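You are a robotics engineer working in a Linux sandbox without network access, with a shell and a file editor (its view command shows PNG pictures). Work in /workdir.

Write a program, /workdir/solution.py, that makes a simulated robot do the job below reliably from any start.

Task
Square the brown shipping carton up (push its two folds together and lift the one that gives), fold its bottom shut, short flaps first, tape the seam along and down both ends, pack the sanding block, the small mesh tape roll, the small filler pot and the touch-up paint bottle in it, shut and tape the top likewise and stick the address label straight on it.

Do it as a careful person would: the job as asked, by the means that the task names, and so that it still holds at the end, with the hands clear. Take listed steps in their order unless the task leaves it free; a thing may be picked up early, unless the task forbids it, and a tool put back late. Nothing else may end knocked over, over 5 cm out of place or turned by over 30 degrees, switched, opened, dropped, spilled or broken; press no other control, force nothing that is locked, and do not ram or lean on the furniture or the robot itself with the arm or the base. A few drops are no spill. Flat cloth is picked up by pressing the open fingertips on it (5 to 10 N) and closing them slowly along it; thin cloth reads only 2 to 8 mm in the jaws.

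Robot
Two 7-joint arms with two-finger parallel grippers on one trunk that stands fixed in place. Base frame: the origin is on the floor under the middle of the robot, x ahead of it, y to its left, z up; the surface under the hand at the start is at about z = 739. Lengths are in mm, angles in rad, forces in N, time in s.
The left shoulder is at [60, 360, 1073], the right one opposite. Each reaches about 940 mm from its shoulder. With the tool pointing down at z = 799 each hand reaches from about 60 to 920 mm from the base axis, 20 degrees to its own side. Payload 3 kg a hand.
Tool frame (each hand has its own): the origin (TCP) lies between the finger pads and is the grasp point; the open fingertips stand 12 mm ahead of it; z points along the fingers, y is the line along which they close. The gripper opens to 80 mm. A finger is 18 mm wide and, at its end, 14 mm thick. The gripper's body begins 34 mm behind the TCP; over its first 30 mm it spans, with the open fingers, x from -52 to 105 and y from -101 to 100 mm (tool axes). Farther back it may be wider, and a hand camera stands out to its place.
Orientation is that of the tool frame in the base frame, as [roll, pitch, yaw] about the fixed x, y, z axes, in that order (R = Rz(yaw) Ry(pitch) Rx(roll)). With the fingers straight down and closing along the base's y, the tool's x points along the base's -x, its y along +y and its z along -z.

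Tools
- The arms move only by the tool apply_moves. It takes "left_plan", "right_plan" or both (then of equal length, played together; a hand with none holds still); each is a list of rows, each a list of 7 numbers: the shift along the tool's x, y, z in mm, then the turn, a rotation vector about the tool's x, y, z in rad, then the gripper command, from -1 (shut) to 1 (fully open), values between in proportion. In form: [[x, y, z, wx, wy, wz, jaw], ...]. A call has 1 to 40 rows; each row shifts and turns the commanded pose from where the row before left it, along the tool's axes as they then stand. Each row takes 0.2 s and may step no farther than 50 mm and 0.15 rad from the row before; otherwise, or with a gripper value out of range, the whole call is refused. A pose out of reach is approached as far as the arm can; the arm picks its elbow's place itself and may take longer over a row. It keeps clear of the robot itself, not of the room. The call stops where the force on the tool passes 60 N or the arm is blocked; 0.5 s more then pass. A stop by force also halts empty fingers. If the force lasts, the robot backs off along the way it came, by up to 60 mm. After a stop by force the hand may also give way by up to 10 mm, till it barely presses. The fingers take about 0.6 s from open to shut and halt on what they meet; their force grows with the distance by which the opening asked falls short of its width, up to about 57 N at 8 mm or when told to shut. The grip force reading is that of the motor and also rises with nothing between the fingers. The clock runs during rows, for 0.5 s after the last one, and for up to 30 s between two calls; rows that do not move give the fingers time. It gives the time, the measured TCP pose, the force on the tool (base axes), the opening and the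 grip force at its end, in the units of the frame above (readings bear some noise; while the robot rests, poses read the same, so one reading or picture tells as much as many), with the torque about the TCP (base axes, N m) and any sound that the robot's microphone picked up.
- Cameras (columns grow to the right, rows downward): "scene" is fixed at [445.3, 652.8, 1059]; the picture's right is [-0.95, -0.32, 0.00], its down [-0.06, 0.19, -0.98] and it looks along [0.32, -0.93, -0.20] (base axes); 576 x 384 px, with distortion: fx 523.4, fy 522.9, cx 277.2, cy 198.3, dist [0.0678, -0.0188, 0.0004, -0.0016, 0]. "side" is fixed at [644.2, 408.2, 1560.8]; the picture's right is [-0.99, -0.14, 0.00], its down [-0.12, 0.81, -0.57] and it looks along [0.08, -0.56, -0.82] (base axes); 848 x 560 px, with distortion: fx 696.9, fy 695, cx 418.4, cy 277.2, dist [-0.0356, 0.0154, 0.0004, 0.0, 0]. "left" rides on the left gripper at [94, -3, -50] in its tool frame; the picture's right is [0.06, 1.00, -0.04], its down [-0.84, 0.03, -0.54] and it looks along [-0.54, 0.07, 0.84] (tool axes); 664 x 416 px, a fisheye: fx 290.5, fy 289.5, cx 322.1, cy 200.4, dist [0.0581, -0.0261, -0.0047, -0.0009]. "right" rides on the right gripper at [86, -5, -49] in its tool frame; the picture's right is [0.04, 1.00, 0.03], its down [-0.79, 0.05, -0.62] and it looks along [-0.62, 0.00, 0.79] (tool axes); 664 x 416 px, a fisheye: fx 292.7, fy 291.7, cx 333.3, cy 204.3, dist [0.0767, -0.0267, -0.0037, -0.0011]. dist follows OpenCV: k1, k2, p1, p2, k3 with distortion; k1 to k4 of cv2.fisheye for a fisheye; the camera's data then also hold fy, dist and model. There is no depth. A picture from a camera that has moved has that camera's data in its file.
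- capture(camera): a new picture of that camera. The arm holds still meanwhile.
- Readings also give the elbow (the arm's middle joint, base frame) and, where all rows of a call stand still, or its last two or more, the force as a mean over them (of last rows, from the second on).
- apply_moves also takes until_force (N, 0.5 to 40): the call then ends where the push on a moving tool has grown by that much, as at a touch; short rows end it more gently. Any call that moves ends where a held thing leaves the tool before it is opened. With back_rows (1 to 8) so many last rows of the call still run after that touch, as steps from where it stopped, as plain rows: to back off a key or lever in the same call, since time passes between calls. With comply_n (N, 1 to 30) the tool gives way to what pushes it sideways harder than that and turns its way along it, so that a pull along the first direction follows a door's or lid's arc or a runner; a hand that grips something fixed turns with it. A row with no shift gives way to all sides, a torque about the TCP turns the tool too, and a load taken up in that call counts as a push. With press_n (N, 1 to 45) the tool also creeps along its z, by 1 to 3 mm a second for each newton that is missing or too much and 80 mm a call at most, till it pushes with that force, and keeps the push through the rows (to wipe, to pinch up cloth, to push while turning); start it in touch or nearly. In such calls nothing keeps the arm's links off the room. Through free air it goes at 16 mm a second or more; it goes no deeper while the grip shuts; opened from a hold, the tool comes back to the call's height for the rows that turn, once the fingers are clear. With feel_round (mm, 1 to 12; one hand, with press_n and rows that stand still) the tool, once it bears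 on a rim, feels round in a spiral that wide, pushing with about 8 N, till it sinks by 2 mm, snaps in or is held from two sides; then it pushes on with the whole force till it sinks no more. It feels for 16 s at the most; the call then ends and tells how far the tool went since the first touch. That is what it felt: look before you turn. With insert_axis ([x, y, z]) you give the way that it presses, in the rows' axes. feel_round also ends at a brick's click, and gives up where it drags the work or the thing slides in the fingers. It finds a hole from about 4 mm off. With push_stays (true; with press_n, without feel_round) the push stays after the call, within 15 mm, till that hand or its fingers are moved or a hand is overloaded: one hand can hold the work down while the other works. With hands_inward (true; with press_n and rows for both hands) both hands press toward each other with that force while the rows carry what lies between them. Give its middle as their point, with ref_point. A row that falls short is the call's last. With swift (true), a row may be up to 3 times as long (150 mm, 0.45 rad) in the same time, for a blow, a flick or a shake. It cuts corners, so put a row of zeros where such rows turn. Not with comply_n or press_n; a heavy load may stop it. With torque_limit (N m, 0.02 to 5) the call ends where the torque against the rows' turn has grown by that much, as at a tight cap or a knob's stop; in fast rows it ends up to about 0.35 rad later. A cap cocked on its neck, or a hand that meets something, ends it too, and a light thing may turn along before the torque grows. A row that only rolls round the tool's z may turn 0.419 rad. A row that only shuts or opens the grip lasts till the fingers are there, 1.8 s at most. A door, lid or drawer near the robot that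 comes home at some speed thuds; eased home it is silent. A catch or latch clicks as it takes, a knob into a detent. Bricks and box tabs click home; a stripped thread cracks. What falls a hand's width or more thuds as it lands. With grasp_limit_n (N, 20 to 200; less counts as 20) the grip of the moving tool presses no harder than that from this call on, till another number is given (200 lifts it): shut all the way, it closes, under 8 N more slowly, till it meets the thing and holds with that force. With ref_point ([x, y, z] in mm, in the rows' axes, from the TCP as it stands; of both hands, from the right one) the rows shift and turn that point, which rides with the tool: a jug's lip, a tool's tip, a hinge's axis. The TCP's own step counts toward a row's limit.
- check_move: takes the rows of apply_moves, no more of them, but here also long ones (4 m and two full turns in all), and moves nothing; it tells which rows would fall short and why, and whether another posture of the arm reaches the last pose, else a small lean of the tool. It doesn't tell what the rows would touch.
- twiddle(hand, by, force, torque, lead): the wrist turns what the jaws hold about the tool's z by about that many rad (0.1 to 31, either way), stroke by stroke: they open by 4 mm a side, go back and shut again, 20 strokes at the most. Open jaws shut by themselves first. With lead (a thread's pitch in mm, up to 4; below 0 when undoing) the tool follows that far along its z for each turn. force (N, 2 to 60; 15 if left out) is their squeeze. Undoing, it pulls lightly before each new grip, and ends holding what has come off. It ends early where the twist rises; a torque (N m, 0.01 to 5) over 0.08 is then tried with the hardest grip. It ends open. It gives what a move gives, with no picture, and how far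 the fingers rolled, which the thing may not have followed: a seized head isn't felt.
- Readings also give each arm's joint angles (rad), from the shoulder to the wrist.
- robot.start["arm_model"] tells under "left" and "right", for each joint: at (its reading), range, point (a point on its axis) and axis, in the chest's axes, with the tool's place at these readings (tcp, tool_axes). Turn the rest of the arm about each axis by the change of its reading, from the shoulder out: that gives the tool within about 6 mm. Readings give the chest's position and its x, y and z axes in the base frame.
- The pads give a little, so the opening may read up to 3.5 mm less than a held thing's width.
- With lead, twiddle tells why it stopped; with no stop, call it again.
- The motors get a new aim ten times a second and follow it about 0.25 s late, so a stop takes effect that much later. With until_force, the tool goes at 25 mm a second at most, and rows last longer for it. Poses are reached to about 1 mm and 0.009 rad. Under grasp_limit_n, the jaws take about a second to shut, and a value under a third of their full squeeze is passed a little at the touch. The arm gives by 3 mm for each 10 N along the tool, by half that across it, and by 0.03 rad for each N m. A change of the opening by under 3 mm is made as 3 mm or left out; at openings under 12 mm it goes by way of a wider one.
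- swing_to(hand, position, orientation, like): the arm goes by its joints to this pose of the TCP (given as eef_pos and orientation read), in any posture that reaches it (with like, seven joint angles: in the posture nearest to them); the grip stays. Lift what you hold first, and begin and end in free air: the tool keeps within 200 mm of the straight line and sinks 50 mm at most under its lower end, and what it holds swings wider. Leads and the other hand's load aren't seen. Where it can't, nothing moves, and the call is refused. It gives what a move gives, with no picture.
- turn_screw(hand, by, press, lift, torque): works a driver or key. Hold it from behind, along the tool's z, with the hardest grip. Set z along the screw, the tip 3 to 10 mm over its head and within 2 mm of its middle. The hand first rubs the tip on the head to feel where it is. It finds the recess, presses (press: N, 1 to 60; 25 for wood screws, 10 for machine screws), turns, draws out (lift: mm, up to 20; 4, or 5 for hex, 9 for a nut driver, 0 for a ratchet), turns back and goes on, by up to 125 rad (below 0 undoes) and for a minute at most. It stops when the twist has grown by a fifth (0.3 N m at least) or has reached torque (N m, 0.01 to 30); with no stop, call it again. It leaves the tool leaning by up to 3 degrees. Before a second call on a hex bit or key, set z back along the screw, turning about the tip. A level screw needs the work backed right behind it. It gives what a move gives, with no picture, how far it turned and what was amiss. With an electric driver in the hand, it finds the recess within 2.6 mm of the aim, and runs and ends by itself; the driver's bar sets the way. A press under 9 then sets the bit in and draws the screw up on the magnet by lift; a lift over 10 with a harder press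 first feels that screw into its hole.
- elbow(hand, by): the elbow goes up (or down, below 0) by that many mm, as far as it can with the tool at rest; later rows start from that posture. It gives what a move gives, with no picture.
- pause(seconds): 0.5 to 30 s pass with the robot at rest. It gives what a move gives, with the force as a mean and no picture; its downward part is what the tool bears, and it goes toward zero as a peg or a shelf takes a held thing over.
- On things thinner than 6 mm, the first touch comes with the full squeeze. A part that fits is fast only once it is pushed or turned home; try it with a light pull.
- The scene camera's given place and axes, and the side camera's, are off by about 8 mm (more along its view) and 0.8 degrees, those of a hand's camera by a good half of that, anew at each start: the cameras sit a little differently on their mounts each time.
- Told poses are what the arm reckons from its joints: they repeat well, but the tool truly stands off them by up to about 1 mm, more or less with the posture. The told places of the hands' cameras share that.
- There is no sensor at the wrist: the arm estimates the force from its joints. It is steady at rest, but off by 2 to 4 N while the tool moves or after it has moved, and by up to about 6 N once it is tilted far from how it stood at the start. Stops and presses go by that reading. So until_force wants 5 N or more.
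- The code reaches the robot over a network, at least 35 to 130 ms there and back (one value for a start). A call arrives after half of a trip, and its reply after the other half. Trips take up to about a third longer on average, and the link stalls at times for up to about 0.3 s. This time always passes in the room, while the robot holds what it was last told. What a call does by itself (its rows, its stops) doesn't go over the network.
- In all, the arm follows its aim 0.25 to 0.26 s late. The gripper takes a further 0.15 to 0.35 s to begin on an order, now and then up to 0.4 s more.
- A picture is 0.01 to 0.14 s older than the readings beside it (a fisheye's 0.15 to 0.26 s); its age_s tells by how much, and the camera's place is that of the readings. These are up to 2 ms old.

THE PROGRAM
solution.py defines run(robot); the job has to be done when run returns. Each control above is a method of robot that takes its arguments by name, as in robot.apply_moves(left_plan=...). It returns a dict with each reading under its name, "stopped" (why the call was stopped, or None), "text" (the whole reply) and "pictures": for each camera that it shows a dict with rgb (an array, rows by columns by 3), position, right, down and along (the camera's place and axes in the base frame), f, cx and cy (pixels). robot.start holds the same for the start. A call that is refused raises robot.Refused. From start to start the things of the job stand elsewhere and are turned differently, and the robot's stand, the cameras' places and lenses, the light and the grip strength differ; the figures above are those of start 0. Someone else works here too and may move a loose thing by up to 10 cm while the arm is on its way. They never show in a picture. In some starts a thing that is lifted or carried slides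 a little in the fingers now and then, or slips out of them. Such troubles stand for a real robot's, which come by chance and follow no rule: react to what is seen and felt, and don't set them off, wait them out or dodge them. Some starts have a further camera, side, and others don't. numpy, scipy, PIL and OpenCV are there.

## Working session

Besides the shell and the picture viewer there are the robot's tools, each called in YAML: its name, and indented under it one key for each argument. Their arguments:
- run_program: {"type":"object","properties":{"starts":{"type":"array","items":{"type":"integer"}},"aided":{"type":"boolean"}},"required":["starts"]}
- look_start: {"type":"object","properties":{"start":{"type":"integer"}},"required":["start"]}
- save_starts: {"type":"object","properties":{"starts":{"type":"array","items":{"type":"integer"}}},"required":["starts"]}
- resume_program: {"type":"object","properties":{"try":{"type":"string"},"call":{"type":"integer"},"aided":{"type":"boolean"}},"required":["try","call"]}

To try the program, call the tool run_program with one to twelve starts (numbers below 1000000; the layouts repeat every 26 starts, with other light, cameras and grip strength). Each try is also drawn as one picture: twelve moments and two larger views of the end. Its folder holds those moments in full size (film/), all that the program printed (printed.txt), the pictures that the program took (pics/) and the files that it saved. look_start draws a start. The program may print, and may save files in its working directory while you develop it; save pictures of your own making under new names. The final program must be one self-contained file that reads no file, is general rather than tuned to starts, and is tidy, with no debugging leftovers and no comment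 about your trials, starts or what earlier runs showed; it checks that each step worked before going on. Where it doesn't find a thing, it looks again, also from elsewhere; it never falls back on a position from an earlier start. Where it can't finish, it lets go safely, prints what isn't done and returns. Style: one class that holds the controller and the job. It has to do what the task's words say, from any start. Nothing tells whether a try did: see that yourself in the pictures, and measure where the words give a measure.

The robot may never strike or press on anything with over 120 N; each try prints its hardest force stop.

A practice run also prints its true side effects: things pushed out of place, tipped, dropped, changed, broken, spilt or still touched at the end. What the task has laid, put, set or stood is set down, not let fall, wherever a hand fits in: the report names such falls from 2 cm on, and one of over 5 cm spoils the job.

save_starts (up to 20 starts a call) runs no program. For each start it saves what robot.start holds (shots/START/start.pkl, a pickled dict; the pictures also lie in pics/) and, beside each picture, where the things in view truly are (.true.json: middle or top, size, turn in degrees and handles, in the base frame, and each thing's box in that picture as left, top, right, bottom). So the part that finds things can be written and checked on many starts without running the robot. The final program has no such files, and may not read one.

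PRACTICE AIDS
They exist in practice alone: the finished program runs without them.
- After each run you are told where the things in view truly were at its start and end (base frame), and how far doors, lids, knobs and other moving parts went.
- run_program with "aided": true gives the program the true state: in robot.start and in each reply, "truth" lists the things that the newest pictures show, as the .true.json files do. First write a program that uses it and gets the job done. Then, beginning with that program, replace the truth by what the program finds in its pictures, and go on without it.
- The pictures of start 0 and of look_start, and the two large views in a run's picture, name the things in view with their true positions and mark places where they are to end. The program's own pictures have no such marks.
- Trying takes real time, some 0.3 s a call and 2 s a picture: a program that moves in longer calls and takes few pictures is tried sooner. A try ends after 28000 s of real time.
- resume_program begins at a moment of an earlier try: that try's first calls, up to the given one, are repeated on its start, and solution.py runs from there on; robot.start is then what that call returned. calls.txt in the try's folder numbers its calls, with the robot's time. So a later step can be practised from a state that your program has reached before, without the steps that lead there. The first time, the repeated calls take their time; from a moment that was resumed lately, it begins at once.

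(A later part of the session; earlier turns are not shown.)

```bash
cd /workdir && sed -n 740,1072p dev/job.py
```

```text
    def turn_over(self):
        self.ready()
        self.locate(FLAPS, *HANDS)
        self.tip(248, 188, (-52, 58), 60, 4, self.site)
        self.tip(188, 248, (-22, 51), 0, 14, self.site)
        self.rim = UPRIGHT

    # ---- folding

    def fold(self):
        self.fold_short()
        self.fold_long()

    def fold_short(self):
        """Folds both short flaps in, and leaves the right hand holding them down."""
        def point(end, right, r, t, off):
            return self.spot(right, end * (122 - r * sin(t) + (2 + off) * cos(t)), self.rim - 4.5 + r * cos(t) + (2 + off) * sin(t))

        def near(t, off=0):
            r, edge = (77, 54) if t < 60 else (63, 40)
            return pose(point(-1, -30, r, t, off), rot(UP, -15) @ self.along(-1, 5, 30), (0, edge, 12))

        def far(t, off=0):
            return pose(point(1, 45, 78, t, off), self.along(1, 3, np.interp(t, [30, 80], [12, 0])), (0, -40, 12))

        def pin(t, off=0):
            return pose(point(1, 45, 55, t, off), self.along(1, 5), (0, 12, 12))
        self.ready()
        if self.rim == UPSIDE_DOWN:
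            self.locate(['far'], *HANDS)
            self.go(right=[shifted(pin(45, 15), 70 * UP), pin(45, 15)], jaw={'right': 0})
            self.go(right=[pin(t) for t in range(50, 91, 10)] + [pin(90, -5)], speed=80)
            self.locate(['far'], 'left')
            self.go(left=[shifted(near(0, 50), 60 * UP - 60 * self.u), near(0, 30)])
            self.go(left=[near(t) for t in range(0, 91, 10)] + [near(90, -2)], speed=80)
            self.go(right=[pin(60, 5), shifted(pin(45, 15), 25 * UP)])
            self.go(right=shifted(far(35), 20 * UP), jaw={'right': 80}, wait=2)
        else:
            self.locate([], *HANDS)
            self.go([shifted(near(0, 50), 60 * UP - 60 * self.u), near(0, 20)], [shifted(far(0, 20), 50 * UP), far(0, 20)])
            self.go([near(t) for t in range(0, 41, 10)], [far(t) for t in range(0, 41, 10)], speed=80)
            self.go(left=[near(t) for t in range(50, 91, 10)] + [near(90, -2)], speed=80)
        self.go(right=[far(t) for t in range(40, 91, 10)] + [far(90, -2)], speed=80)
        self.go(left=[shifted(near(90, 10), -8 * self.v), shifted(near(90, 30), -70 * self.v),
                      pose(self.spot(-70, -160, self.rim + 125), self.along(-1, 25, 15)), self.aside(-1)])
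        self.locate(['far', 'near'], 'left')

    def fold_long(self):
        """Creases both long flaps down over the short ones; they spring half open again, but keep the short ones in."""
        def folder(side, t, off):
            r, edge = (79, -9) if t < 60 else (61, 9)
            point = self.spot(side * (87 - r * sin(t) + (2 + off) * cos(t)), 0, self.rim + r * cos(t) + (2 + off) * sin(t))
            return pose(point, self.along(side, 35 - 5 * side), (edge, 0, 12))
        self.go(left=[shifted(folder(-1, 0, 60), 40 * UP - 40 * self.v), folder(-1, 0, 30)])
        self.go(left=[folder(-1, t, -3) for t in range(0, 91, 10)] + [folder(-1, 90, -6)], speed=80)
        self.go(right=[shifted(self.aim['right'], 110 * UP), shifted(folder(1, 0, 40), 60 * UP), folder(1, 0, 25)])
        self.go(right=[folder(1, t, -3) for t in range(0, 91, 10)], speed=80)
        check(max(self.give(hand)[2] for hand in HANDS) < 15, "the long flaps don't go down")
        self.both(lambda s: [folder(s, t, 3) for t in (80, 60, 40, 20)] + [shifted(folder(s, 0, 40), 80 * UP)])

    # ---- taping

    def seal(self):
        self.fetch_gun()
        self.shut()
        self.tape()
        self.return_gun()
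        self.inspect_tape()

    def over_gun(self, up, steep=0):
        """The right hand this far above its grip on the lying gun, with the gun's nose turned down by so many degrees."""
        nose, side, _ = rot(UP, self.gun[2]).T
        return pose([*self.gun[:2], self.table + 29 + up] - 70 * nose - 26 * side, rot(side, steep) @ axes(-UP, -nose))

    def gun_pose(self, away, up, steep, right=0):
        """The right hand with the gun's roller there, this far above the rim, and its nose so many degrees down."""
        return pose(self.spot(right, away, self.rim + up), rot(self.u, -steep) @ axes(-self.u, -self.v), self.roller)

    def gun_way(self):
        """How the gun comes off the bench: with its nose down, its weight doesn't twist it in the fingers."""
        lift = [self.over_gun(up, steep) for up, steep in ((5, 0), (26, 7), (70, 20), (170, 30))]
        return lift + [pose(self.spot(310, 60, 260), self.across(0, -30))]

    def gun_seat(self):
        """How deep in the hand the front and the back of the gun's handle lie."""
        return best_fit(self.look('right'), self.handle_edges, [[0, z, 0, z] for z in (-5, 7, 19)], [5, 9, 6, 12])[0][1::2]

    def check_seat(self):
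        check(abs(self.gun_seat() - self.seat).max() < 5, 'the tape gun has moved in the fingers')

    def fetch_gun(self):
        self.go(right=[pose(self.spot(220, -100, 330), self.across(25)), shifted(self.over_gun(180), self.elsewhere)], jaw={'right': 80})
        views = self.look('right')
        if self.elsewhere.any():
            for x, y in ((640, -380), (760, -240)):
                self.go(right=self.lookout(x, y, 320))
                views += self.look('right')
        self.gun = self.find_gun(views)
        self.go(right=[self.over_gun(self.aim['right'][2, 3] - self.table - 40), self.over_gun(70)])
        self.gun = self.confirm('tape gun', self.look('right'), self.gun_edges, self.gun, [6, 6, 3], .3)
        self.go(right=self.over_gun(48), jaw={'right': 40}, wait=2)
        check(not self.go(right=self.over_gun(0), until_force=10), "something is in the way of the tape gun's handle")
        self.go(jaw={'right': 0}, wait=3, grasp_limit_n=200)
        check(15 < self.gap('right') < 28, "the fingers missed the tape gun's handle")
        self.roller, self.seat = ROLLER, self.gun_seat()
        self.go(right=self.gun_way(), speed=120, turn=.45)
        self.gun = self.gun_home
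        self.check_seat()
        self.go(right=self.gun_pose(120, 280 - self.rim, 45, 220), speed=120, turn=.45)

    def return_gun(self):
        self.go(right=self.gun_way()[:0:-1], speed=130, turn=.5)
        self.roller = None
        self.go(right=[self.over_gun(5), self.over_gun(0)], until_force=15)
        self.go(jaw={'right': 40}, wait=3)
        self.go(right=self.over_gun(250))

    def shut(self):
        """Presses both long flaps down with the left fingers, which close as the flaps' edges come together."""
        def presser(up):
            return pose(self.spot(0, 10, self.rim + up), rot(UP, -35) @ self.across(0, 22), (9, 0, 12))
        self.go(left=self.aside(-1), jaw={'left': 80})
        self.locate(FLAPS, 'left')
        self.go(left=[pose(self.spot(-170, -60, self.rim + 150), self.across(-25)), presser(110), presser(70)])
        for up, jaw in ((50, 80), (42, 69), (34, 58), (23, 48), (-6, 42)):
            self.go(left=presser(up), jaw={'left': jaw}, speed=30)
        check(self.give('left')[2] < 14, "the flaps don't shut")
        self.check_seat()
        self.locate(FLAPS, 'right')

    def roll_on(self, way, inward, speed):
        """Runs the gun's roller along the way, and again more firmly if no tape is heard to come off the roll."""
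        for deeper in (0, 4, 8):
            if deeper:
                self.go(right=[shifted(T, -22 * inward) for T in way[::-1]], speed=80)
            self.heard = []
            self.go(right=[shifted(T, deeper * inward) for T in way], speed=speed)
            if 'rip' in self.heard:
                return
        check(False, "the tape doesn't stick")

    def tape(self):
        """Tapes up the far end, along the seam and down the near end, and tilts the gun's blade through the tape."""
        def steady(up):
            return pose(self.spot(-60, 0, self.rim + up), self.along(-1, 25), (9, 0, 12))

        def drift():
            return (self.at('right') - self.aim['right'])[:3] @ [*self.roller, 1]
        gun = self.gun_pose
        self.go(right=[gun(130, 70, 50, 150), gun(156, 10, 68, 40), gun(150, -46, 84)])
        self.aim['right'] = shifted(self.aim['right'], drift())
        self.roll_on([gun(124, -46, 84), gun(124, -5, 84)], -self.v, 20)
        self.roll_on([gun(125, 4, 84), gun(122, 8, 84), gun(110, 9.5, 83), gun(80, 9.5, 80)], -UP, 30)
        self.roller = self.roller - [self.give('right')[2] - 4, 0, 0]
        self.go(left=[shifted(self.aim['left'], 30 * UP), shifted(steady(30), -60 * self.u)])
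        self.go(right=[gun(75, 10, 79), gun(30, 10, 70), gun(-70, 9, 42)], jaw={'left': 80}, speed=70)
        self.go(left=steady(20))
        self.go(left=steady(-6), speed=60)
        self.aim['right'] = shifted(self.aim['right'], drift() @ self.v * self.v)
        corner = [gun(-122 - 13 * sin(t), 1 + 8 * cos(t), 38 - t / 3) for t in (0, 30, 60, 90)]
        self.go(right=corner + [gun(-131, -5, 7), gun(-125, -10, 7)], speed=50)
        self.roll_on([gun(-125, -10, 7), gun(-125, -41, 7)], self.v, 40)
        for steep in range(49, 62, 3):
            if 'snap' not in self.heard:
                self.go(right=[gun(-124, -41, t) for t in range(14 if steep == 49 else steep, steep + 1, 7)], speed=120)
        self.go(right=shifted(self.aim['right'], -33 * self.v), speed=80)
        self.go([steady(30), shifted(steady(120), -150 * self.u)], [gun(-150, 40, 55, 100), gun(0, 100, 20, 250)])
        self.go(left=self.aside(-1))
        check('snap' in self.heard, "the tape wasn't cut")

    def inspect_tape(self):
        """Looks for the tape down the near end, along the seam and down the far end."""
        lookout = pose(self.spot(70, 150, self.rim + 100), rot(self.u, 20) @ rot(UP, 60) @ self.along(1))
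        self.go(right=[pose(self.spot(220, 0, self.rim + 130), self.along(1)), lookout], jaw={'right': 80})
        near, far = self.locate(FLAPS, *HANDS)[-2:]
        self.go(right=pose(self.spot(200, 0, self.rim + 150), self.along(1)))
        tints = [self.tape_tint(view, end, -down) for view, end in ((near, -124), (far, 124)) for down in (14, 30)]
        tints += [max(self.tape_tint(view, away, 2) for view in (near, far)) for away in range(-110, 111, 20)]
        check(min(tints) > .08, 'some of the tape is missing')

    def tape_tint(self, view, away, up):
        """How much less blue than the card beside it the tape's track shows at this place."""
        strips = [self.spot(np.arange(right, right + 20, 2)[:, None], away, self.rim + up) for right in (-60, -10, 40)]
        left, track, right = sample(view.tone, pixels(view, strips))[..., 2].mean(1)
        return (left + right) / 2 - track

    # ---- packing

    def clearance(self, T, jaw, things):
        """How far the hand at this pose keeps from these upright things."""
        parts = [(x, s * (jaw / 2 + y), z) for x in (-10, 0, 10) for s in (-1, 1) for y, z in ((0, 12), (14, 12), (21, -6), (26, -20))]
        parts += [(s * x, y, z) for s in (-1, 1) for y in range(-100, 101, 20) for x, z in ((21, -34), (32, -55), (32, -100))]
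        parts += [(x, y, z) for x in (-52, 75, 108) for y in (-16, 16) for z in (-43, -85)]
        points = np.array(parts) @ T[:3, :3].T + T[:3, 3]
        least = 99
        for thing in things:
            radius = thing.width / 2 * (thing.width == thing.length)
            beside = outside(points - thing.place, thing.yaw, [thing.width / 2 - radius, thing.length / 2 - radius]) - radius
            least = min(least, np.maximum(beside, (points - thing.place)[:, 2]).min())
        return least

    def stretch(self, T):
        """The distance from shoulder to wrist that this pose takes of the left arm, which has 719 mm."""
        x, y, z = (T[:3, 3] - self.shoulder['left']) @ T[:3, :3]
        return np.hypot(np.hypot(x, y) - 88, z - 210)

    def plan_grip(self, name):
        """The most upright grip on this good that is within reach and clear of its neighbours, and the hand's lean in it."""
        thing = self.goods[name]
        others = [g for g in self.goods.values() if g is not thing] + [Thing(place=self.spot(0, 0, 190), width=248, length=178, yaw=self.yaw)]
        turns = np.arange(-100, 151, 10) if thing.width == thing.length else (thing.yaw - self.yaw) % 180 - np.array([0, 180])
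        choices = sorted((abs(tilt) + .5 * abs(lean - 6) + .05 * abs(turn - 45), turn, lean, tilt)
                         for turn in turns if -110 < turn < 160 for lean in range(-12, 25, 6) for tilt in range(-18, 19, 3))
        best = np.inf, None, None
        for cost, turn, lean, tilt in choices:
            depth = min(3 if name == 'roll' else 7, thing.height - 15 - 48 * sin(abs(tilt)) - 9 * sin(abs(lean)))
            grip = pose(thing.place - depth * UP, rot(UP, turn) @ self.along(-1, lean, tilt))
            cost += 5 * max(0, self.stretch(grip) - 708)
            if cost < best[0]:
                cost += 5 * max(0, 10 - self.clearance(grip, thing.width + 14, others))
                best = min(best, (cost, grip, lean), key=lambda choice: choice[0])
        return best[1:]

    def pick(self, name):
        """Takes a good off the tray; gives how far it hangs below the grip, and the hand's lean that holds it upright."""
        views = []
        for turn in (45, -45):
            self.go(left=self.lookout(self.tray[0] - 70 * cos(turn), self.tray[1] - 70 * sin(turn), 270, turn), jaw={'left': 80})
            views += self.look('left')
        self.goods = {other: self.find_good(other, views) for other in self.goods}
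        thing, (grip, lean) = self.goods[name], self.plan_grip(name)
        above = shifted(grip, (self.table + 270 - grip[2, 3]) * UP - 20 * unit((grip[:3, 3] - self.shoulder['left']) * [1, 1, 0]))
        self.go(left=[above, shifted(grip, 50 * UP)])
        numbers = self.confirm(name, self.look('left'), thing.model, thing.numbers, [6, 6, 4, 2, 2, 2], .5)
        grip = shifted(grip, [*(numbers - thing.numbers)[:2], 0])
        self.go(left=shifted(grip, 35 * UP), jaw={'left': min(thing.width + 14, 80)}, wait=1)
        check(not self.go(left=grip, until_force=8), f'something is in the way beside the {name}')
        self.go(jaw={'left': 0}, wait=2, grasp_limit_n=20)
        check(thing.width / 2 < self.gap('left') < thing.width + 9, f'the fingers missed the {name}')
        self.go(left=shifted(grip, 70 * UP), speed=100)
        self.locate([], 'right')
        self.go(left=[above, pose(self.spot(-88, 0, 280), self.across())])
        check(self.gap('left') > thing.width / 2, f'the {name} slipped out of the fingers')
        return grip[2, 3] - thing.place[2] + thing.height, lean

    def stow(self, name, side, away, tilt):
        """Sets a good down in the carton, the hand's camera toward that side; the block goes on top of the pot."""
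        def inside(up, share=1):
            return pose(self.spot(-side * (27 + 1.1 * lean * share), away * share, up), self.along(side, lean * share, tilt * share))
        if name in self.packed:
            return
        hang, lean = self.pick(name)
        lean = np.clip(lean, 6, 6 if name == 'block' else 9)
        low = hang + 4 + (self.packed['pot'].height if name == 'block' else -.5 * min(tilt, 0))
        while tilt < -10 and self.stretch(inside(low)) > 710:
            tilt, away = tilt + 1, away + 1
        self.packed[name] = self.goods.pop(name)
        self.go(left=[inside(260, 0), inside(135, 0), inside(115), inside(low + 22)], speed=120)
        self.go(left=inside(min(low - 6, 50)), speed=15, until_force=6)
        self.go(jaw={'left': 80 if name == 'bottle' else self.packed[name].width + 8}, wait=2)
        self.go(left=[inside(115), inside(135, 0), inside(270, 0)], speed=150)
        self.go(left=pose(self.spot(-100, 0, 290), self.across()))

    def pack(self):
        self.ready()
        self.locate([], *HANDS)
        for berth in (('roll', -1, -34, -20), ('bottle', -1, 21, 7), ('pot', 1, -3, 0), ('block', 1, -3, 0)):
            self.insist(self.stow, *berth)

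    # ---- labelling

    def label(self):
        self.ready()
        self.locate(FLAPS, *HANDS)
        self.take_label()
        self.lay_label()
        self.locate(FLAPS, 'left')
        wanted = [*self.spot(44, 2, 0)[:2], self.yaw]
        off = self.confirm('label', self.look('right'), partial(self.label_edges, self.rim + 2), wanted, [25, 25, 12], .9) - wanted
        print(f'The label sits {np.hypot(*off[:2]):.0f} mm from the middle of the flap, turned by {abs(off[2]):.1f} degrees.')

    def take_label(self):
        """Pinches the end that overhangs the feeder; first slides the carton away if the hand has no room for that."""
        def taker(back, up):
            return pose(middle - (32 + back) * way + up * UP, axes(way - UP, np.cross(way, UP)), (0, 0, 12))
        views, model = [], partial(self.label_edges, FEEDER)
        for y in (-260, -420):
            self.go(right=self.lookout(750, y, 270, 0, -17))
            views += self.look('right')
        x, y, yaw = self.find('label', views, model, FEEDER, range(-60, 61, 4), [10, 10, 5])
        self.go(right=self.lookout(x - 70 * cos(yaw), y - 70 * sin(yaw), FEEDER + 100, yaw, -17))
        x, y, yaw = self.confirm('label', self.look('right'), model, [x, y, yaw], [10, 10, 5], .9)
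        middle, way = np.array([x, y, self.table + FEEDER]), rot(UP, yaw)[:, 0]
        for shift in range(0, 161, 10):
            right, away = -shift, -min(shift / 2, (self.centre - self.edge) @ self.inward - 65)
            if self.clearance(taker(22, 0), 30, [Thing(place=self.spot(right, away, self.rim + 2), width=248, length=178, yaw=self.yaw)]) > 8:
                break
        if shift:
            self.slide(right, away, self.rim - 1)
            self.ready()
            self.locate(FLAPS, *HANDS)
        self.go(right=[taker(40, 170), taker(24, 25)], jaw={'right': 30})
        self.confirm('label', self.look('right'), model, [x, y, yaw], [8, 8, 3], .5)
        self.go(right=[taker(24, -3), taker(0, -3), taker(-2, 14)], speed=60)
        self.go(jaw={'right': 0}, wait=3)
        self.go(right=[taker(5, 35), taker(25, 150)], speed=100)

    def lay_label(self):
        """Lays the label on the right flap, far end first, lets go while the left hand holds that end, and presses it on."""
        def layer(away, up):
            return pose(self.spot(44, away + 8, self.rim + up), self.along(1, 0, 40), (0, 0, 12))

        def presser(away, up):
            return pose(self.spot(44, away + 8, self.rim + up), self.across(), (0, 0, 12))

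        def holder(up):
            return pose(self.spot(19, 46, self.rim + up), rot(UP, -33) @ self.along(-1, 25, 16), (9, 0, 12))
        self.go(right=layer(-3, 130))
        self.go(shifted(holder(60), -110 * self.u), layer(-3, 90), jaw={'left': 0})
        self.go(right=[layer(-4, 82), layer(-27, 52), layer(-37, 24)], speed=40)
        self.go(left=[holder(35), holder(-1)], speed=80)
        self.bear('left', 12)
        self.go(jaw={'right': 14}, wait=3)
        self.go(right=[layer(-54, 34), layer(-74, 40), layer(-90, 70)], speed=40)
        self.go(left=[holder(30), shifted(holder(90), -130 * self.u), self.aside(-1)])
        self.go(right=[layer(-74, 80), presser(34, 40)], jaw={'right': 30})
        self.go(right=[presser(away, up) for away in (34, -4, -42) for up in (14, -2, -2, 14)], speed=60)
        self.go(right=presser(-50, 110), jaw={'left': 80, 'right': 80})


def run(robot):
    Packer(robot).work()
```

```bash
cd /workdir && ls runs/076_start13 runs/076_start13/film; cat runs/076_start13/printed.txt; tail -60 runs/076_start13/calls.txt | cut -c1-260
```

```text
runs/076_start13:
calls.txt
film
film.png
pics
printed.txt
solution.py

runs/076_start13/film:
00_0s.png
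01_36s.png
02_81s.png
03_116s.png
04_175s.png
05_225s.png
06_318s.png
07_398s.png
08_546s.png
09_676s.png
10_878s.png
11_957s.png
Trying again: a pose is out of reach.
Trying again: the label is not where it was.
Trying again: the label is not where it was.
Trying again: a pose is out of reach.
While letting go: a pose is out of reach.
Stopped: the label is not where it was. Not done: sticking the label on
834 911.6 s check_move
835 912.4 s apply_moves
836 912.5 s check_move
837 913.3 s apply_moves
838 913.4 s check_move
839 914.2 s apply_moves
840 914.2 s check_move
841 915.0 s apply_moves
842 915.1 s check_move
843 915.9 s apply_moves
844 916.0 s check_move
845 916.8 s apply_moves
846 916.9 s check_move
847 919.3 s apply_moves
848 919.4 s check_move
849 924.2 s apply_moves
850 924.3 s check_move
851 928.0 s apply_moves
852 929.7 s swing_to
853 930.8 s pause
854 930.9 s capture
855 931.0 s capture
856 931.5 s check_move
857 933.6 s apply_moves
858 934.7 s pause
859 934.8 s capture
860 934.9 s check_move
861 936.3 s apply_moves
862 937.3 s pause
863 937.4 s capture
864 937.8 s check_move
865 939.9 s apply_moves
866 940.0 s check_move
867 940.8 s apply_moves
868 940.9 s check_move
869 941.7 s apply_moves
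870 941.8 s check_move
871 942.5 s apply_moves
872 942.6 s check_move
873 943.4 s apply_moves
874 944.5 s pause
875 944.6 s capture
876 944.8 s check_move
877 946.1 s apply_moves
878 946.5 s check_move
879 947.5 s apply_moves
880 947.5 s check_move
881 948.5 s apply_moves
882 948.6 s check_move
883 949.4 s apply_moves
884 949.5 s check_move
885 951.1 s apply_moves
886 951.1 s check_move
887 952.2 s apply_moves
888 952.3 s check_move
889 953.9 s apply_moves
890 954.0 s check_move
891 955.4 s apply_moves
892 955.5 s check_move
893 956.7 s apply_moves
```

```bash
cd /workdir && grep -v check_move runs/076_start13/calls.txt | awk '$1>560 {printf "%s:%s:%s ", $1,$2,substr($4,1,2)}'; echo; ls runs/076_start13/pics | tail -60 | tr '\n' ' '; cat mk.py; cat dev/wrap.py
```

```text
561:699.5:ca 563:702.3:ap 564:703.4:pa 565:703.5:ca 567:705.7:ap 568:706.8:pa 569:706.9:ca 571:708.8:ap 572:709.9:pa 573:710.0:ca 575:711.4:ap 577:714.4:ap 579:715.5:ap 581:716.4:ap 583:717.2:ap 585:719.3:ap 587:721.0:ap 589:723.3:ap 590:724.4:pa 591:724.4:ca 592:724.5:ca 594:729.5:ap 595:730.6:pa 596:730.7:ca 598:732.9:ap 600:734.7:ap 602:737.1:ap 604:739.8:ap 606:743.7:ap 608:746.5:ap 610:749.4:ap 612:751.1:ap 614:752.0:ap 616:752.9:ap 618:753.8:ap 620:754.6:ap 622:755.5:ap 624:756.4:ap 626:757.3:ap 628:758.2:ap 630:759.0:ap 632:759.9:ap 634:760.8:ap 636:761.7:ap 638:762.6:ap 640:763.4:ap 642:764.3:ap 644:766.2:ap 646:767.1:ap 648:768.0:ap 650:768.9:ap 652:769.7:ap 654:770.6:ap 656:771.5:ap 658:772.4:ap 660:773.2:ap 662:774.1:ap 664:775.0:ap 666:775.9:ap 668:776.8:ap 670:779.3:ap 672:781.8:ap 674:786.7:ap 676:790.5:ap 677:792.3:sw 678:794.4:sw 679:795.5:pa 680:795.6:ca 681:795.7:ca 683:797.9:ap 684:799.0:pa 685:799.1:ca 687:800.6:ap 688:801.7:pa 689:801.7:ca 691:804.5:ap 692:805.5:pa 693:805.6:ca 695:808.0:ap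 697:811.1:ap 699:812.5:ap 701:813.8:ap 703:816.0:ap 704:817.1:pa 705:817.2:ca 706:817.3:ca 708:819.6:ap 709:820.7:pa 710:820.7:ca 712:822.3:ap 713:823.3:pa 714:823.5:ca 716:826.2:ap 717:827.3:pa 718:827.4:ca 720:829.7:ap 722:832.0:ap 724:833.4:ap 726:834.7:ap 728:837.1:ap 729:838.2:pa 730:838.3:ca 731:838.5:ca 733:845.2:ap 734:846.3:pa 735:846.4:ca 737:847.9:ap 738:849.0:pa 739:849.1:ca 741:851.2:ap 742:852.3:pa 743:852.4:ca 745:856.9:ap 746:858.0:pa 747:858.0:ca 749:860.3:ap 751:862.1:ap 753:864.4:ap 755:867.2:ap 757:871.5:ap 759:874.4:ap 761:877.7:ap 763:879.6:ap 765:880.5:ap 767:881.3:ap 769:882.2:ap 771:883.1:ap 773:884.1:ap 775:884.9:ap 777:885.8:ap 779:886.7:ap 781:887.6:ap 783:888.5:ap 785:889.3:ap 787:890.2:ap 789:891.1:ap 791:892.0:ap 793:892.8:ap 795:894.7:ap 797:895.6:ap 799:896.5:ap 801:897.3:ap 803:898.2:ap 805:899.1:ap 807:900.0:ap 809:900.8:ap 811:901.7:ap 813:902.8:ap 815:903.6:ap 817:904.5:ap 819:905.4:ap 821:906.3:ap 823:907.2:ap 825:908.0:ap 827:908.9:ap 829:909.8:ap 831:910.7:ap 833:911.5:ap 835:912.4:ap 837:913.3:ap 839:914.2:ap 841:915.0:ap 843:915.9:ap 845:916.8:ap 847:919.3:ap 849:924.2:ap 851:928.0:ap 852:929.7:sw 853:930.8:pa 854:930.9:ca 855:931.0:ca 857:933.6:ap 858:934.7:pa 859:934.8:ca 861:936.3:ap 862:937.3:pa 863:937.4:ca 865:939.9:ap 867:940.8:ap 869:941.7:ap 871:942.5:ap 873:943.4:ap 874:944.5:pa 875:944.6:ca 877:946.1:ap 879:947.5:ap 881:948.5:ap 883:949.4:ap 885:951.1:ap 887:952.2:ap 889:953.9:ap 891:955.4:ap 893:956.7:ap 
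596_right.json 596_right.png 604_left.json 604_left.png 605_right.json 605_right.png 609_right.json 609_right.png 613_right.json 613_right.png 617_right.json 617_right.png 636_left.json 636_left.png 637_right.json 637_right.png 641_right.json 641_right.png 727_left.json 727_left.png 728_right.json 728_right.png 732_right.json 732_right.png 736_right.json 736_right.png 740_right.json 740_right.png 752_left.json 752_left.png 753_right.json 753_right.png 757_right.json 757_right.png 761_right.json 761_right.png 765_right.json 765_right.png 778_left.json 778_left.png 779_right.json 779_right.png 783_right.json 783_right.png 787_right.json 787_right.png 791_right.json 791_right.png 795_right.json 795_right.png 904_left.json 904_left.png 905_right.json 905_right.png 909_right.json 909_right.png 913_right.json 913_right.png 925_right.json 925_right.png #!/usr/bin/env python3
"""mk.py RUN|- FIRST LAST [extra steps]: builds solution.py for steps FIRST..LAST, resuming from RUN's state before FIRST"""
import sys, re, glob, pickle, base64, os
job = open('/workdir/dev/job.py').read(); wrap = open('/workdir/dev/wrap.py').read()
steps = 'take_folds square brace steer stand fold seal turn_over pack fold2 seal2 label'.split()
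run, first, last = sys.argv[1:4]
if first.startswith('+'): i = steps.index(first[1:]) + 1
else: i = steps.index(first)
todo = (steps[i:steps.index(last) + 1] if last in steps else [last]) + sys.argv[4:]
todo = os.environ.get('PRE', '').split() + todo
state = ''
if run != '-':
    d = glob.glob('/workdir/runs/%03d_%s' % (int(run.split(':')[0]), 'start' + run.split(':')[1] if ':' in run else '*'))[0]
    raw = open(glob.glob(d + '/**/after_%s.pkl' % os.environ.get('AFTER', steps[i - 1]), recursive=True)[0], 'rb').read()
    state = base64.b64encode(raw).decode()
    print('resume', os.path.basename(d), 'call', pickle.loads(raw)['n'])
extra = open('/workdir/dev/extra.py').read() if os.path.exists('/workdir/dev/extra.py') else ''
open('/workdir/solution.py', 'w').write(job + wrap.replace('#EXTRA', extra) + '\nSTEPS = %r\nSTATE = %r\n' % (todo, state))
compile(open('/workdir/solution.py').read(), 's', 'exec')

# ======== dev wrapper
import pickle, base64, sys, traceback
_log = open('log.txt', 'w')
np.set_printoptions(precision=1, suppress=True, linewidth=200)
def log(*a):
    print(*a, file=_log, flush=True)
def ints(x): return ','.join('%d' % round(float(a)) for a in x)

KNOWN = ('C', 'carton leaflet', 'label feeder', 'sanding', 'small', 'touch-up', 'address label', 'red tape gun')
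class Dev(Packer):
    def __init__(self, robot):
        super().__init__(robot)
        self.n, self.T, self.said = 0, {}, ''
        if STATE: self.__dict__.update(pickle.loads(base64.b64decode(STATE)))
        self.take(robot.start)
        if STATE and 'gun_home' not in self.__dict__: self.gun_home = self.gun

    def take(self, r):
        for t in r.get('truth') or []:
            t['n'] = self.n
            self.T[t['name'].replace('brown shipping carton', 'C')] = t

    def call(self, name, **a):
        r = super().call(name, **a)
        self.n += 1
        if name == 'check_move':
            if 'every row' not in r['text']: log('  ODD short', ' '.join('%s:%d' % (f.name, f.lineno) for f in traceback.extract_stack()[-6:-4]), r['text'][:130].replace('hand would fall short', '').replace('\n', ' '))
            return r
        self.take(r)
        if name == 'swing_to': self.line('swing', r['stopped'])
        for s in r['text'].split('\n'):
            if s.strip() and not s.startswith(('left', 'right', 'chest', 'time_s', 'scene', 'side', 'stops so far', 'picture', 'taken', 'stopped in', 'hardest')): self.said += ' [' + s[:130] + ']'
        return r

    def F(self): return np.array([self.u, self.v, UP]) if hasattr(self, 'u') else np.eye(3)

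    def true(self):
        s = []; T = {k: t for k, t in self.T.items() if t['n'] == self.n}
        if not hasattr(self, 'u'): return ''
        for a, b in (('C', 'C back wall'), ('C left wall', 'C right wall')):
            if a in T and b in T:
                s.append('c=' + ints(self.F() @ ((np.array(T[a]['centre']) + T[b]['centre']) / 2 - self.centre))); break
        else:
            if 'C' in T: s.append('w=' + ints(self.F() @ (np.array(T['C']['centre']) - self.centre)))
        if 'C' in T: s.append('y%d' % ((T['C']['yaw'] - self.yaw + 45) % 90 - 45) + (' tilt%d' % T['C']['tilt']) * (T['C']['tilt'] != 90))
        for k in ('C left wall', 'C right wall', 'C back wall'):
            if k in T: s.append('th%d' % round(180 - T[k]['now'] if 'back' in k else T[k]['now'])); break
        for e in ('bottom', 'top'):
            now = np.array([self.T[k]['now'] if k in self.T else 0 for k in ('C %s %s flap' % (w, e) for w in ('left', 'right', 'front', 'back'))])
            if abs(now - self.__dict__.setdefault('was', {}).get(e, 0)).max() > 2.5: s.append(e[0] + ':' + ints(now)); self.was[e] = now
        if 'red tape gun' in T and self.roller is not None:
            H = self.at('right'); s.append('gun ' + ints(H[:3, :3].T @ (T['red tape gun']['centre'] - H[:3, 3])))
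            s.append('roller ' + ints(self.F() @ (H[:3, 3] + H[:3, :3] @ self.roller - self.centre)))
        for k in ('small filler pot', 'touch-up paint bottle', 'small mesh tape roll', 'sanding block', 'address label', 'touch-up goods board'):
            if k in T:
                now = (ints(self.F() @ (np.array(T[k]['centre']) - self.centre)), T[k]['tilt']); was = self.__dict__.setdefault('was', {}).get(k)
                if was is not None and np.linalg.norm(np.subtract(was, T[k]['centre'])) > 1.5: s.append('%s %s t%d' % (k.split()[-1], *now) + ' y%d' % (T[k]['yaw'] - self.yaw + 90) * ('label' in k))
                self.was[k] = T[k]['centre']
        return ' '.join(s) if T else ''

    def line(self, tag, stopped, extra=''):
        F = self.F()
        extra += ''.join(' grip%s %d/%d' % (h[0], self.gap(h), self.now[h + '_finger_force']) for h in HANDS if self.now[h + '_finger_force'] > 8 and self.gap(h) > 2 and tag[:4] in ('pick', 'fetc', 'stee'))
        log(self.n, tag, 'L', ints(F @ self.force('left')), 'R', ints(F @ self.force('right')), '|', self.true(), extra, (stopped or '')[15:75], self.said); self.said = ''

    def go(self, left=None, right=None, **k):
        try:
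            s = super().go(left, right, **k)
        except RuntimeError:
            self.line('STOP %s:%d' % (sys._getframe(1).f_code.co_name, sys._getframe(1).f_lineno), self.now['stopped']); raise
        extra = ''
        for h, p in zip(HANDS, (left, right)):
            if p is not None:
                p = p[-1] if isinstance(p, list) else p
                far, ang = apart(self.at(h), p)
                if (far > 12 or ang > .07) and 'until_force' not in k: extra += ' MISS %s %s %.2f q %s' % (h, ints(self.F() @ (self.at(h) - p)[:3, 3]), ang, np.array(self.now[h + '_joint angles']))
        if extra: extra += '\n      ' + ' '.join(x for x in self.now['text'].split('\n') if not x.startswith(('left_', 'right_', 'chest', 'time_s')))[:330]
        f = sys._getframe(1)
        while f.f_code.co_name in ('both', '<lambda>', 'move'): f = f.f_back
        self.line('%s:%d' % (f.f_code.co_name, f.f_lineno), self.now['stopped'], extra)
        return s

    def look(self, *hands):
        V = super().look(*hands)
        f = sys._getframe(1)
        while f.f_code.co_name in ('locate', 'gun_seat'): f = f.f_back
        for h, v in zip(hands, V):
            pickle.dump(dict(v.picture, hand=h, tag=f.f_code.co_name, step=self.step, tool=self.at(h), gap=self.gap(h), T=self.T, n=self.n, state={k: self.__dict__.get(k) for k in ('centre', 'yaw', 'table', 'site', 'rim', 'mount')}), open('look_%03d_%s_%s.pkl' % (self.n, self.step, h), 'wb'))
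        return V

    def truly(self, name):
        k = {'flat carton': 'C', 'tape gun': 'red tape gun', 'label': 'address label', 'tray': 'touch-up goods board', 'block': 'sanding block', 'roll': 'small mesh tape roll', 'pot': 'small filler pot', 'bottle': 'touch-up paint bottle'}.get(name)
        if k not in self.T: return None
        t = self.T[k]
        return np.r_[(t['centre'] + rot(UP, t['yaw']) @ {'flat carton': [85, 0, 0], 'tape gun': [37, 9, 0]}.get(name, [0, 0, 0]))[:2], t['yaw'] + 90 * (name in ('flat carton', 'label'))]

    def told(self, how, name, job):
        n = None
        try:
            n = job(); return n
        finally:
            t = self.truly(name); d = FITS[-1][0].copy() if t is None else FITS[-1][0][:3] - t; d[2] = (d[2] + 90) % 180 - 90
            d[2] *= name not in ('roll', 'pot', 'bottle')
            odd = n is None or t is not None and (np.hypot(*d[:2]) > (12 if name == 'tray' else 4.5) or abs(d[2]) > 2)
            log('  ODD' if odd else '  see', how, name, d, 'q%.2f' % FITS[-1][1], 's%.2f' % SWEEPS[-1][1] if how == 'find' else '')

    def find_good(self, name, views):
        g = super().find_good(name, views); d = g.place[:2] - self.truly(name)[:2]
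        log('  ODD' if np.hypot(*d) > 5 or g.model.args[1] else '  see', 'good', name, d, 'lying' * g.model.args[1], 'q%.2f/%.2f s%.2f/%.2f' % (FITS[-2][1], FITS[-1][1], SWEEPS[-2][1], SWEEPS[-1][1]))
        return g

    def find(self, name, *a): return self.told('find', name, lambda: Packer.find(self, name, *a))
    def confirm(self, name, *a): return self.told('confirm', name, lambda: Packer.confirm(self, name, *a))

    def locate(self, *a):
        try:
            return super().locate(*a)
        finally:
            t = self.true(); m = re.match(r'c=(-?\d+),(-?\d+)', t)
            log('  ODD carton' if FITS[-1][1] < .45 or m and np.hypot(int(m[1]), int(m[2])) > 4.5 else '  see carton', sys._getframe(1).f_code.co_name, a[1:], t[:24], 'q%.2f' % FITS[-1][1])

    def touch(self, hand, T):
        level = super().touch(hand, T)
        log('  see touch %s %.1f' % (hand, level), 'err %.1f' % (self.table + level - self.T['C']['foot_top_z'][0] - .5) if 'C' in self.T else '')
        return level

    def tape_tint(self, view, away, up):
        x = super().tape_tint(view, away, up)
        if up == -30:
            t = [Packer.tape_tint(self, view, away, -d) for d in (14, 30, 48)]
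            log('  ODD leg' if min(t) < .2 else '  leg', away, '%.2f %.2f %.2f' % tuple(t))
        return x

    def let_go(self):
        log('LET GO', str(sys.exc_info()[1])[:200])
        self.setbacks = getattr(self, 'setbacks', 0) + 1
        if self.setbacks > 6: raise KeyError('too many setbacks')
        super().let_go()
#EXTRA

FITS, SWEEPS, _fit, _sweep = [], [], fit, sweep
def fit(*a): FITS.append(_fit(*a)); return FITS[-1]
def sweep(*a): SWEEPS.append(_sweep(*a)); return SWEEPS[-1]

def run(robot):
    d = Dev(robot)
    for s in STEPS:
        log('==', s, 't=%d' % d.now['time_s'])
        d.step = s; step = getattr(d, s.rstrip('2'))
        try:
            d.insist(step) if s.rstrip('2') in ('take_folds', 'seal', 'label') else step()
        except RuntimeError as e:
            log('TROUBLE', e); print('TROUBLE', s, e); break
        except Exception:
            log('\n'.join(x[:160] for x in traceback.format_exc().split('\n') if '^^' not in x and '~~' not in x and 'robot_link' not in x)[-700:]); print('CRASH', s); break
        [g.__dict__.pop('model', None) for g in [*d.goods.values(), *d.packed.values()]]
        pickle.dump({k: v for k, v in d.__dict__.items() if k not in ('robot', 'now')}, open('after_%s.pkl' % s, 'wb'))
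```

View /workdir/runs/076_start13/film.png

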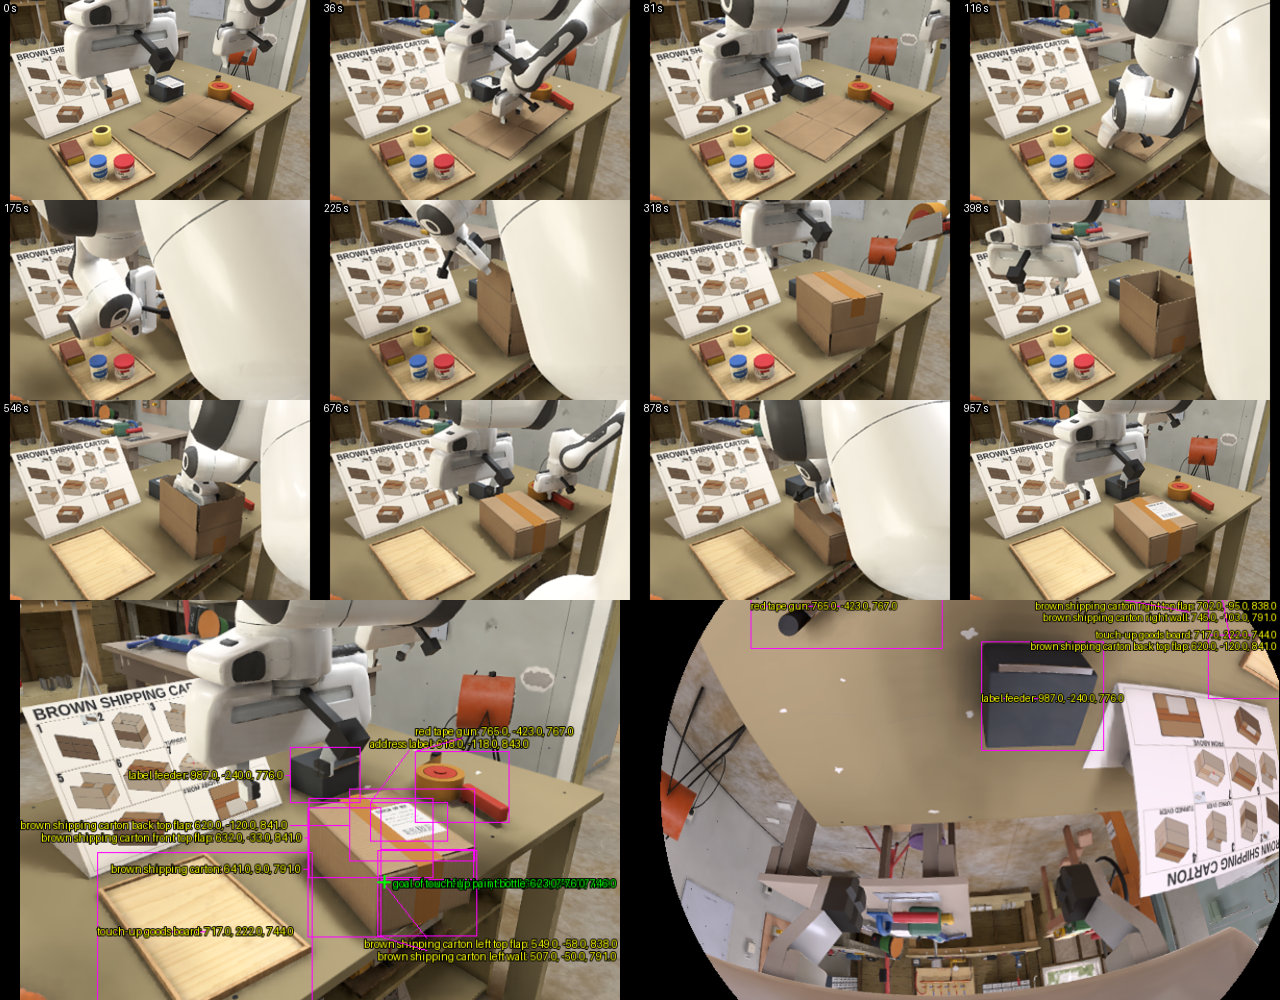

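```bash
cd /workdir && sed -i 's/if self.setbacks > 6: raise/if self.setbacks > 6 or self.step == "label": raise/' dev/wrap.py && ./mk.py - take_folds label && cat /tmp/a.py; cat dev/kin.py | head -80; cat brief.sh
```

```text
import sys, glob, pickle; sys.path.insert(0,'dev')
import numpy as np
from job import *
import kin, body
RAD=np.array([60,60,48,55,50,48,34,20,10])
np.set_printoptions(precision=1, suppress=True, linewidth=200)
def cloud(T,jaw):
    parts = [(x, s * (jaw / 2 + y), z) for x in (-10, 0, 10) for s in (-1, 1) for y, z in ((0, 12), (14, 12), (21, -6), (26, -20))]
    parts += [(s * x, y, z) for s in (-1, 1) for y in range(-100, 101, 5) for x, z in ((0,-34),(21, -34),(27,-45), (32, -55),(32,-65),(32,-75),(32,-85), (32, -100))]
    parts += [(x, y, z) for x in (-52,-37, 75, 108) for y in (-16,0, 16) for z in (-43,-55,-70, -85)]
    return np.array(parts) @ T[:3, :3].T + T[:3, 3]
for f in sorted(glob.glob('runs/072_start6[1]/**/after_seal2.pkl', recursive=True)+glob.glob('runs/070_start27/**/after_seal2.pkl', recursive=True)):
    d = pickle.load(open(f,'rb')); p = Packer.__new__(Packer); p.__dict__.update(d)
    R = pose(p.spot(44, -37 + 8, p.rim + 24), p.along(1, 0, 40), (0, 0, 12))
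    qr = kin.ARM['right'].follow([p.aside(1), pose(p.spot(44,0,250), p.along(1)), R], np.array([.014, -0.269, 0.042, 2.508, 0.014, 0.902, 0.045]))[-1]
    print(f, qr[0], qr[1])
    for (u,v,turn,lean,pitch) in ((19,46,-28,25,0),(19,46,-28,25,14),(19,46,-33,25,16),(19,46,-36,25,18),(19,46,-33,26,16),(19,48,-33,25,16)):
        T = pose(p.spot(u, v, p.rim), rot(UP, turn) @ p.along(-1, lean,pitch), (9, 0, 12))
        ql = kin.ARM['left'].follow([p.aside(-1), shifted(T, 60*UP-110*p.u), T], np.array([0.262, -0.204, 0.101, 2.337, 0.024, 1.007, 0.347]))[-1]
        D=body.dists(ql[0],qr[0],{'left':0,'right':14})-RAD[:,None]-RAD[None]; k=D.argmin()
        a,b=cloud(T,0),cloud(R,14)
        print((u,v,turn,lean,pitch), 'stretch %.0f'%p.stretch(T), 'e%.1f'%ql[1], ql[0], body.NAMES[k//9]+'-'+body.NAMES[k%9], D.min().round(), 'cloud', np.linalg.norm(a[:,None]-b[None],axis=2).min().round(), 'low', (a[24:,2].min()-p.table-p.rim).round())
import numpy as np, pickle
from scipy.spatial.transform import Rotation as Rot
np.set_printoptions(precision=2, suppress=True, linewidth=200)
UP = np.array([0., 0., 1.])
def unit(v):
    v = np.asarray(v, float); return v / np.linalg.norm(v)
def rot(axis, deg): return Rot.from_rotvec(unit(axis) * np.radians(deg)).as_matrix()
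def pose(p, R):
    T = np.eye(4); T[:3, :3] = R; T[:3, 3] = p; return T
def axes(z, x):
    z = unit(z); x = np.asarray(x, float); x = unit(x - z * (x @ z)); return np.column_stack([x, np.cross(z, x), z])
def between(A, B, s):
    w = Rot.from_matrix(A[:3, :3].T @ B[:3, :3]).as_rotvec()
    return pose(A[:3, 3] * (1 - s) + B[:3, 3] * s, A[:3, :3] @ Rot.from_rotvec(w * s).as_matrix())
S = pickle.load(open('/workdir/shots/0/start.pkl', 'rb'))
class Arm:
    def __init__(self, h):
        m = S['arm_model'][h]; c = np.array([0, 0, 1073.])
        self.q0 = np.array(m['at']); self.lim = np.array(m['range']); self.p = np.array(m['point']) + c
        self.a = np.array([unit(a) for a in m['axis']])
        self.T0 = pose(np.array(m['tcp']) + c, Rot.from_matrix(np.array(m['tool_axes']).T).as_matrix())
        self.K = [np.array([[0, -a[2], a[1]], [a[2], 0, -a[0]], [-a[1], a[0], 0]]) for a in self.a]
        self.K2 = [k @ k for k in self.K]
    def fk(self, q):
        R = np.eye(3); t = np.zeros(3); P = np.zeros((7, 3)); A = np.zeros((7, 3)); I = np.eye(3)
        for i in range(7):
            P[i] = R @ self.p[i] + t; A[i] = R @ self.a[i]; d = q[i] - self.q0[i]
            R = R @ (I + np.sin(d) * self.K[i] + (1 - np.cos(d)) * self.K2[i]); t = P[i] - R @ self.p[i]
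        return pose(t, R) @ self.T0, P, A
    def ik(self, T, q, n=30, null=.05):
        q = np.array(q, float); mid = self.lim.mean(1); half = (self.lim[:, 1] - self.lim[:, 0]) / 2
        for it in range(n):
            C, P, A = self.fk(q)
            e = np.r_[(T[:3, 3] - C[:3, 3]) / 300, Rot.from_matrix(T[:3, :3] @ C[:3, :3].T).as_rotvec()]
            J = np.r_[np.cross(A, C[:3, 3] - P).T / 300, A.T]
            Ji = J.T @ np.linalg.inv(J @ J.T + 2e-3 * np.eye(6))
            g = -((q - mid) / half) ** 7 * 3; g[2] -= .15 * q[2]
            dq = Ji @ e + (np.eye(7) - Ji @ J) @ g * null * (it < n - 5)
            q = np.clip(q + dq * min(1, .3 / (abs(dq).max() + 1e-9)), self.lim[:, 0], self.lim[:, 1]); q[3] = max(q[3], .5)
        C, P, A = self.fk(q)
        return q, np.linalg.norm(T[:3, 3] - C[:3, 3]) + 300 * Rot.from_matrix(T[:3, :3] @ C[:3, :3].T).magnitude()
    def follow(self, Ts, q=None, step=6):
        q = self.q0 if q is None else q; out = []
        for T in Ts:
            C = self.fk(q)[0]; worst = 0
            for k in range(1, step + 1):
                q, e = self.ik(between(C, T, k / step), q, 12); worst = max(worst, e)
            out.append((q, e, worst))
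        return out
ARM = {h: Arm(h) for h in ('left', 'right')}
#!/bin/bash
# brief.sh N : short report of the newest N runs
for D in $(/workdir/last.sh ${1:-1}); do echo "## $(basename $D) $(grep '^==' $D/log.txt | tail -1)"; cat $D/printed.txt | cut -c1-200; grep -E "ODD|STOP|LET GO|TROUBLE|Error|thud|out of reach|would meet" $D/log.txt | cut -c1-${2:-200} | sed 's/  */ /g'; done; /workdir/show.sh ${1:-1} NOTHING >/dev/null
```

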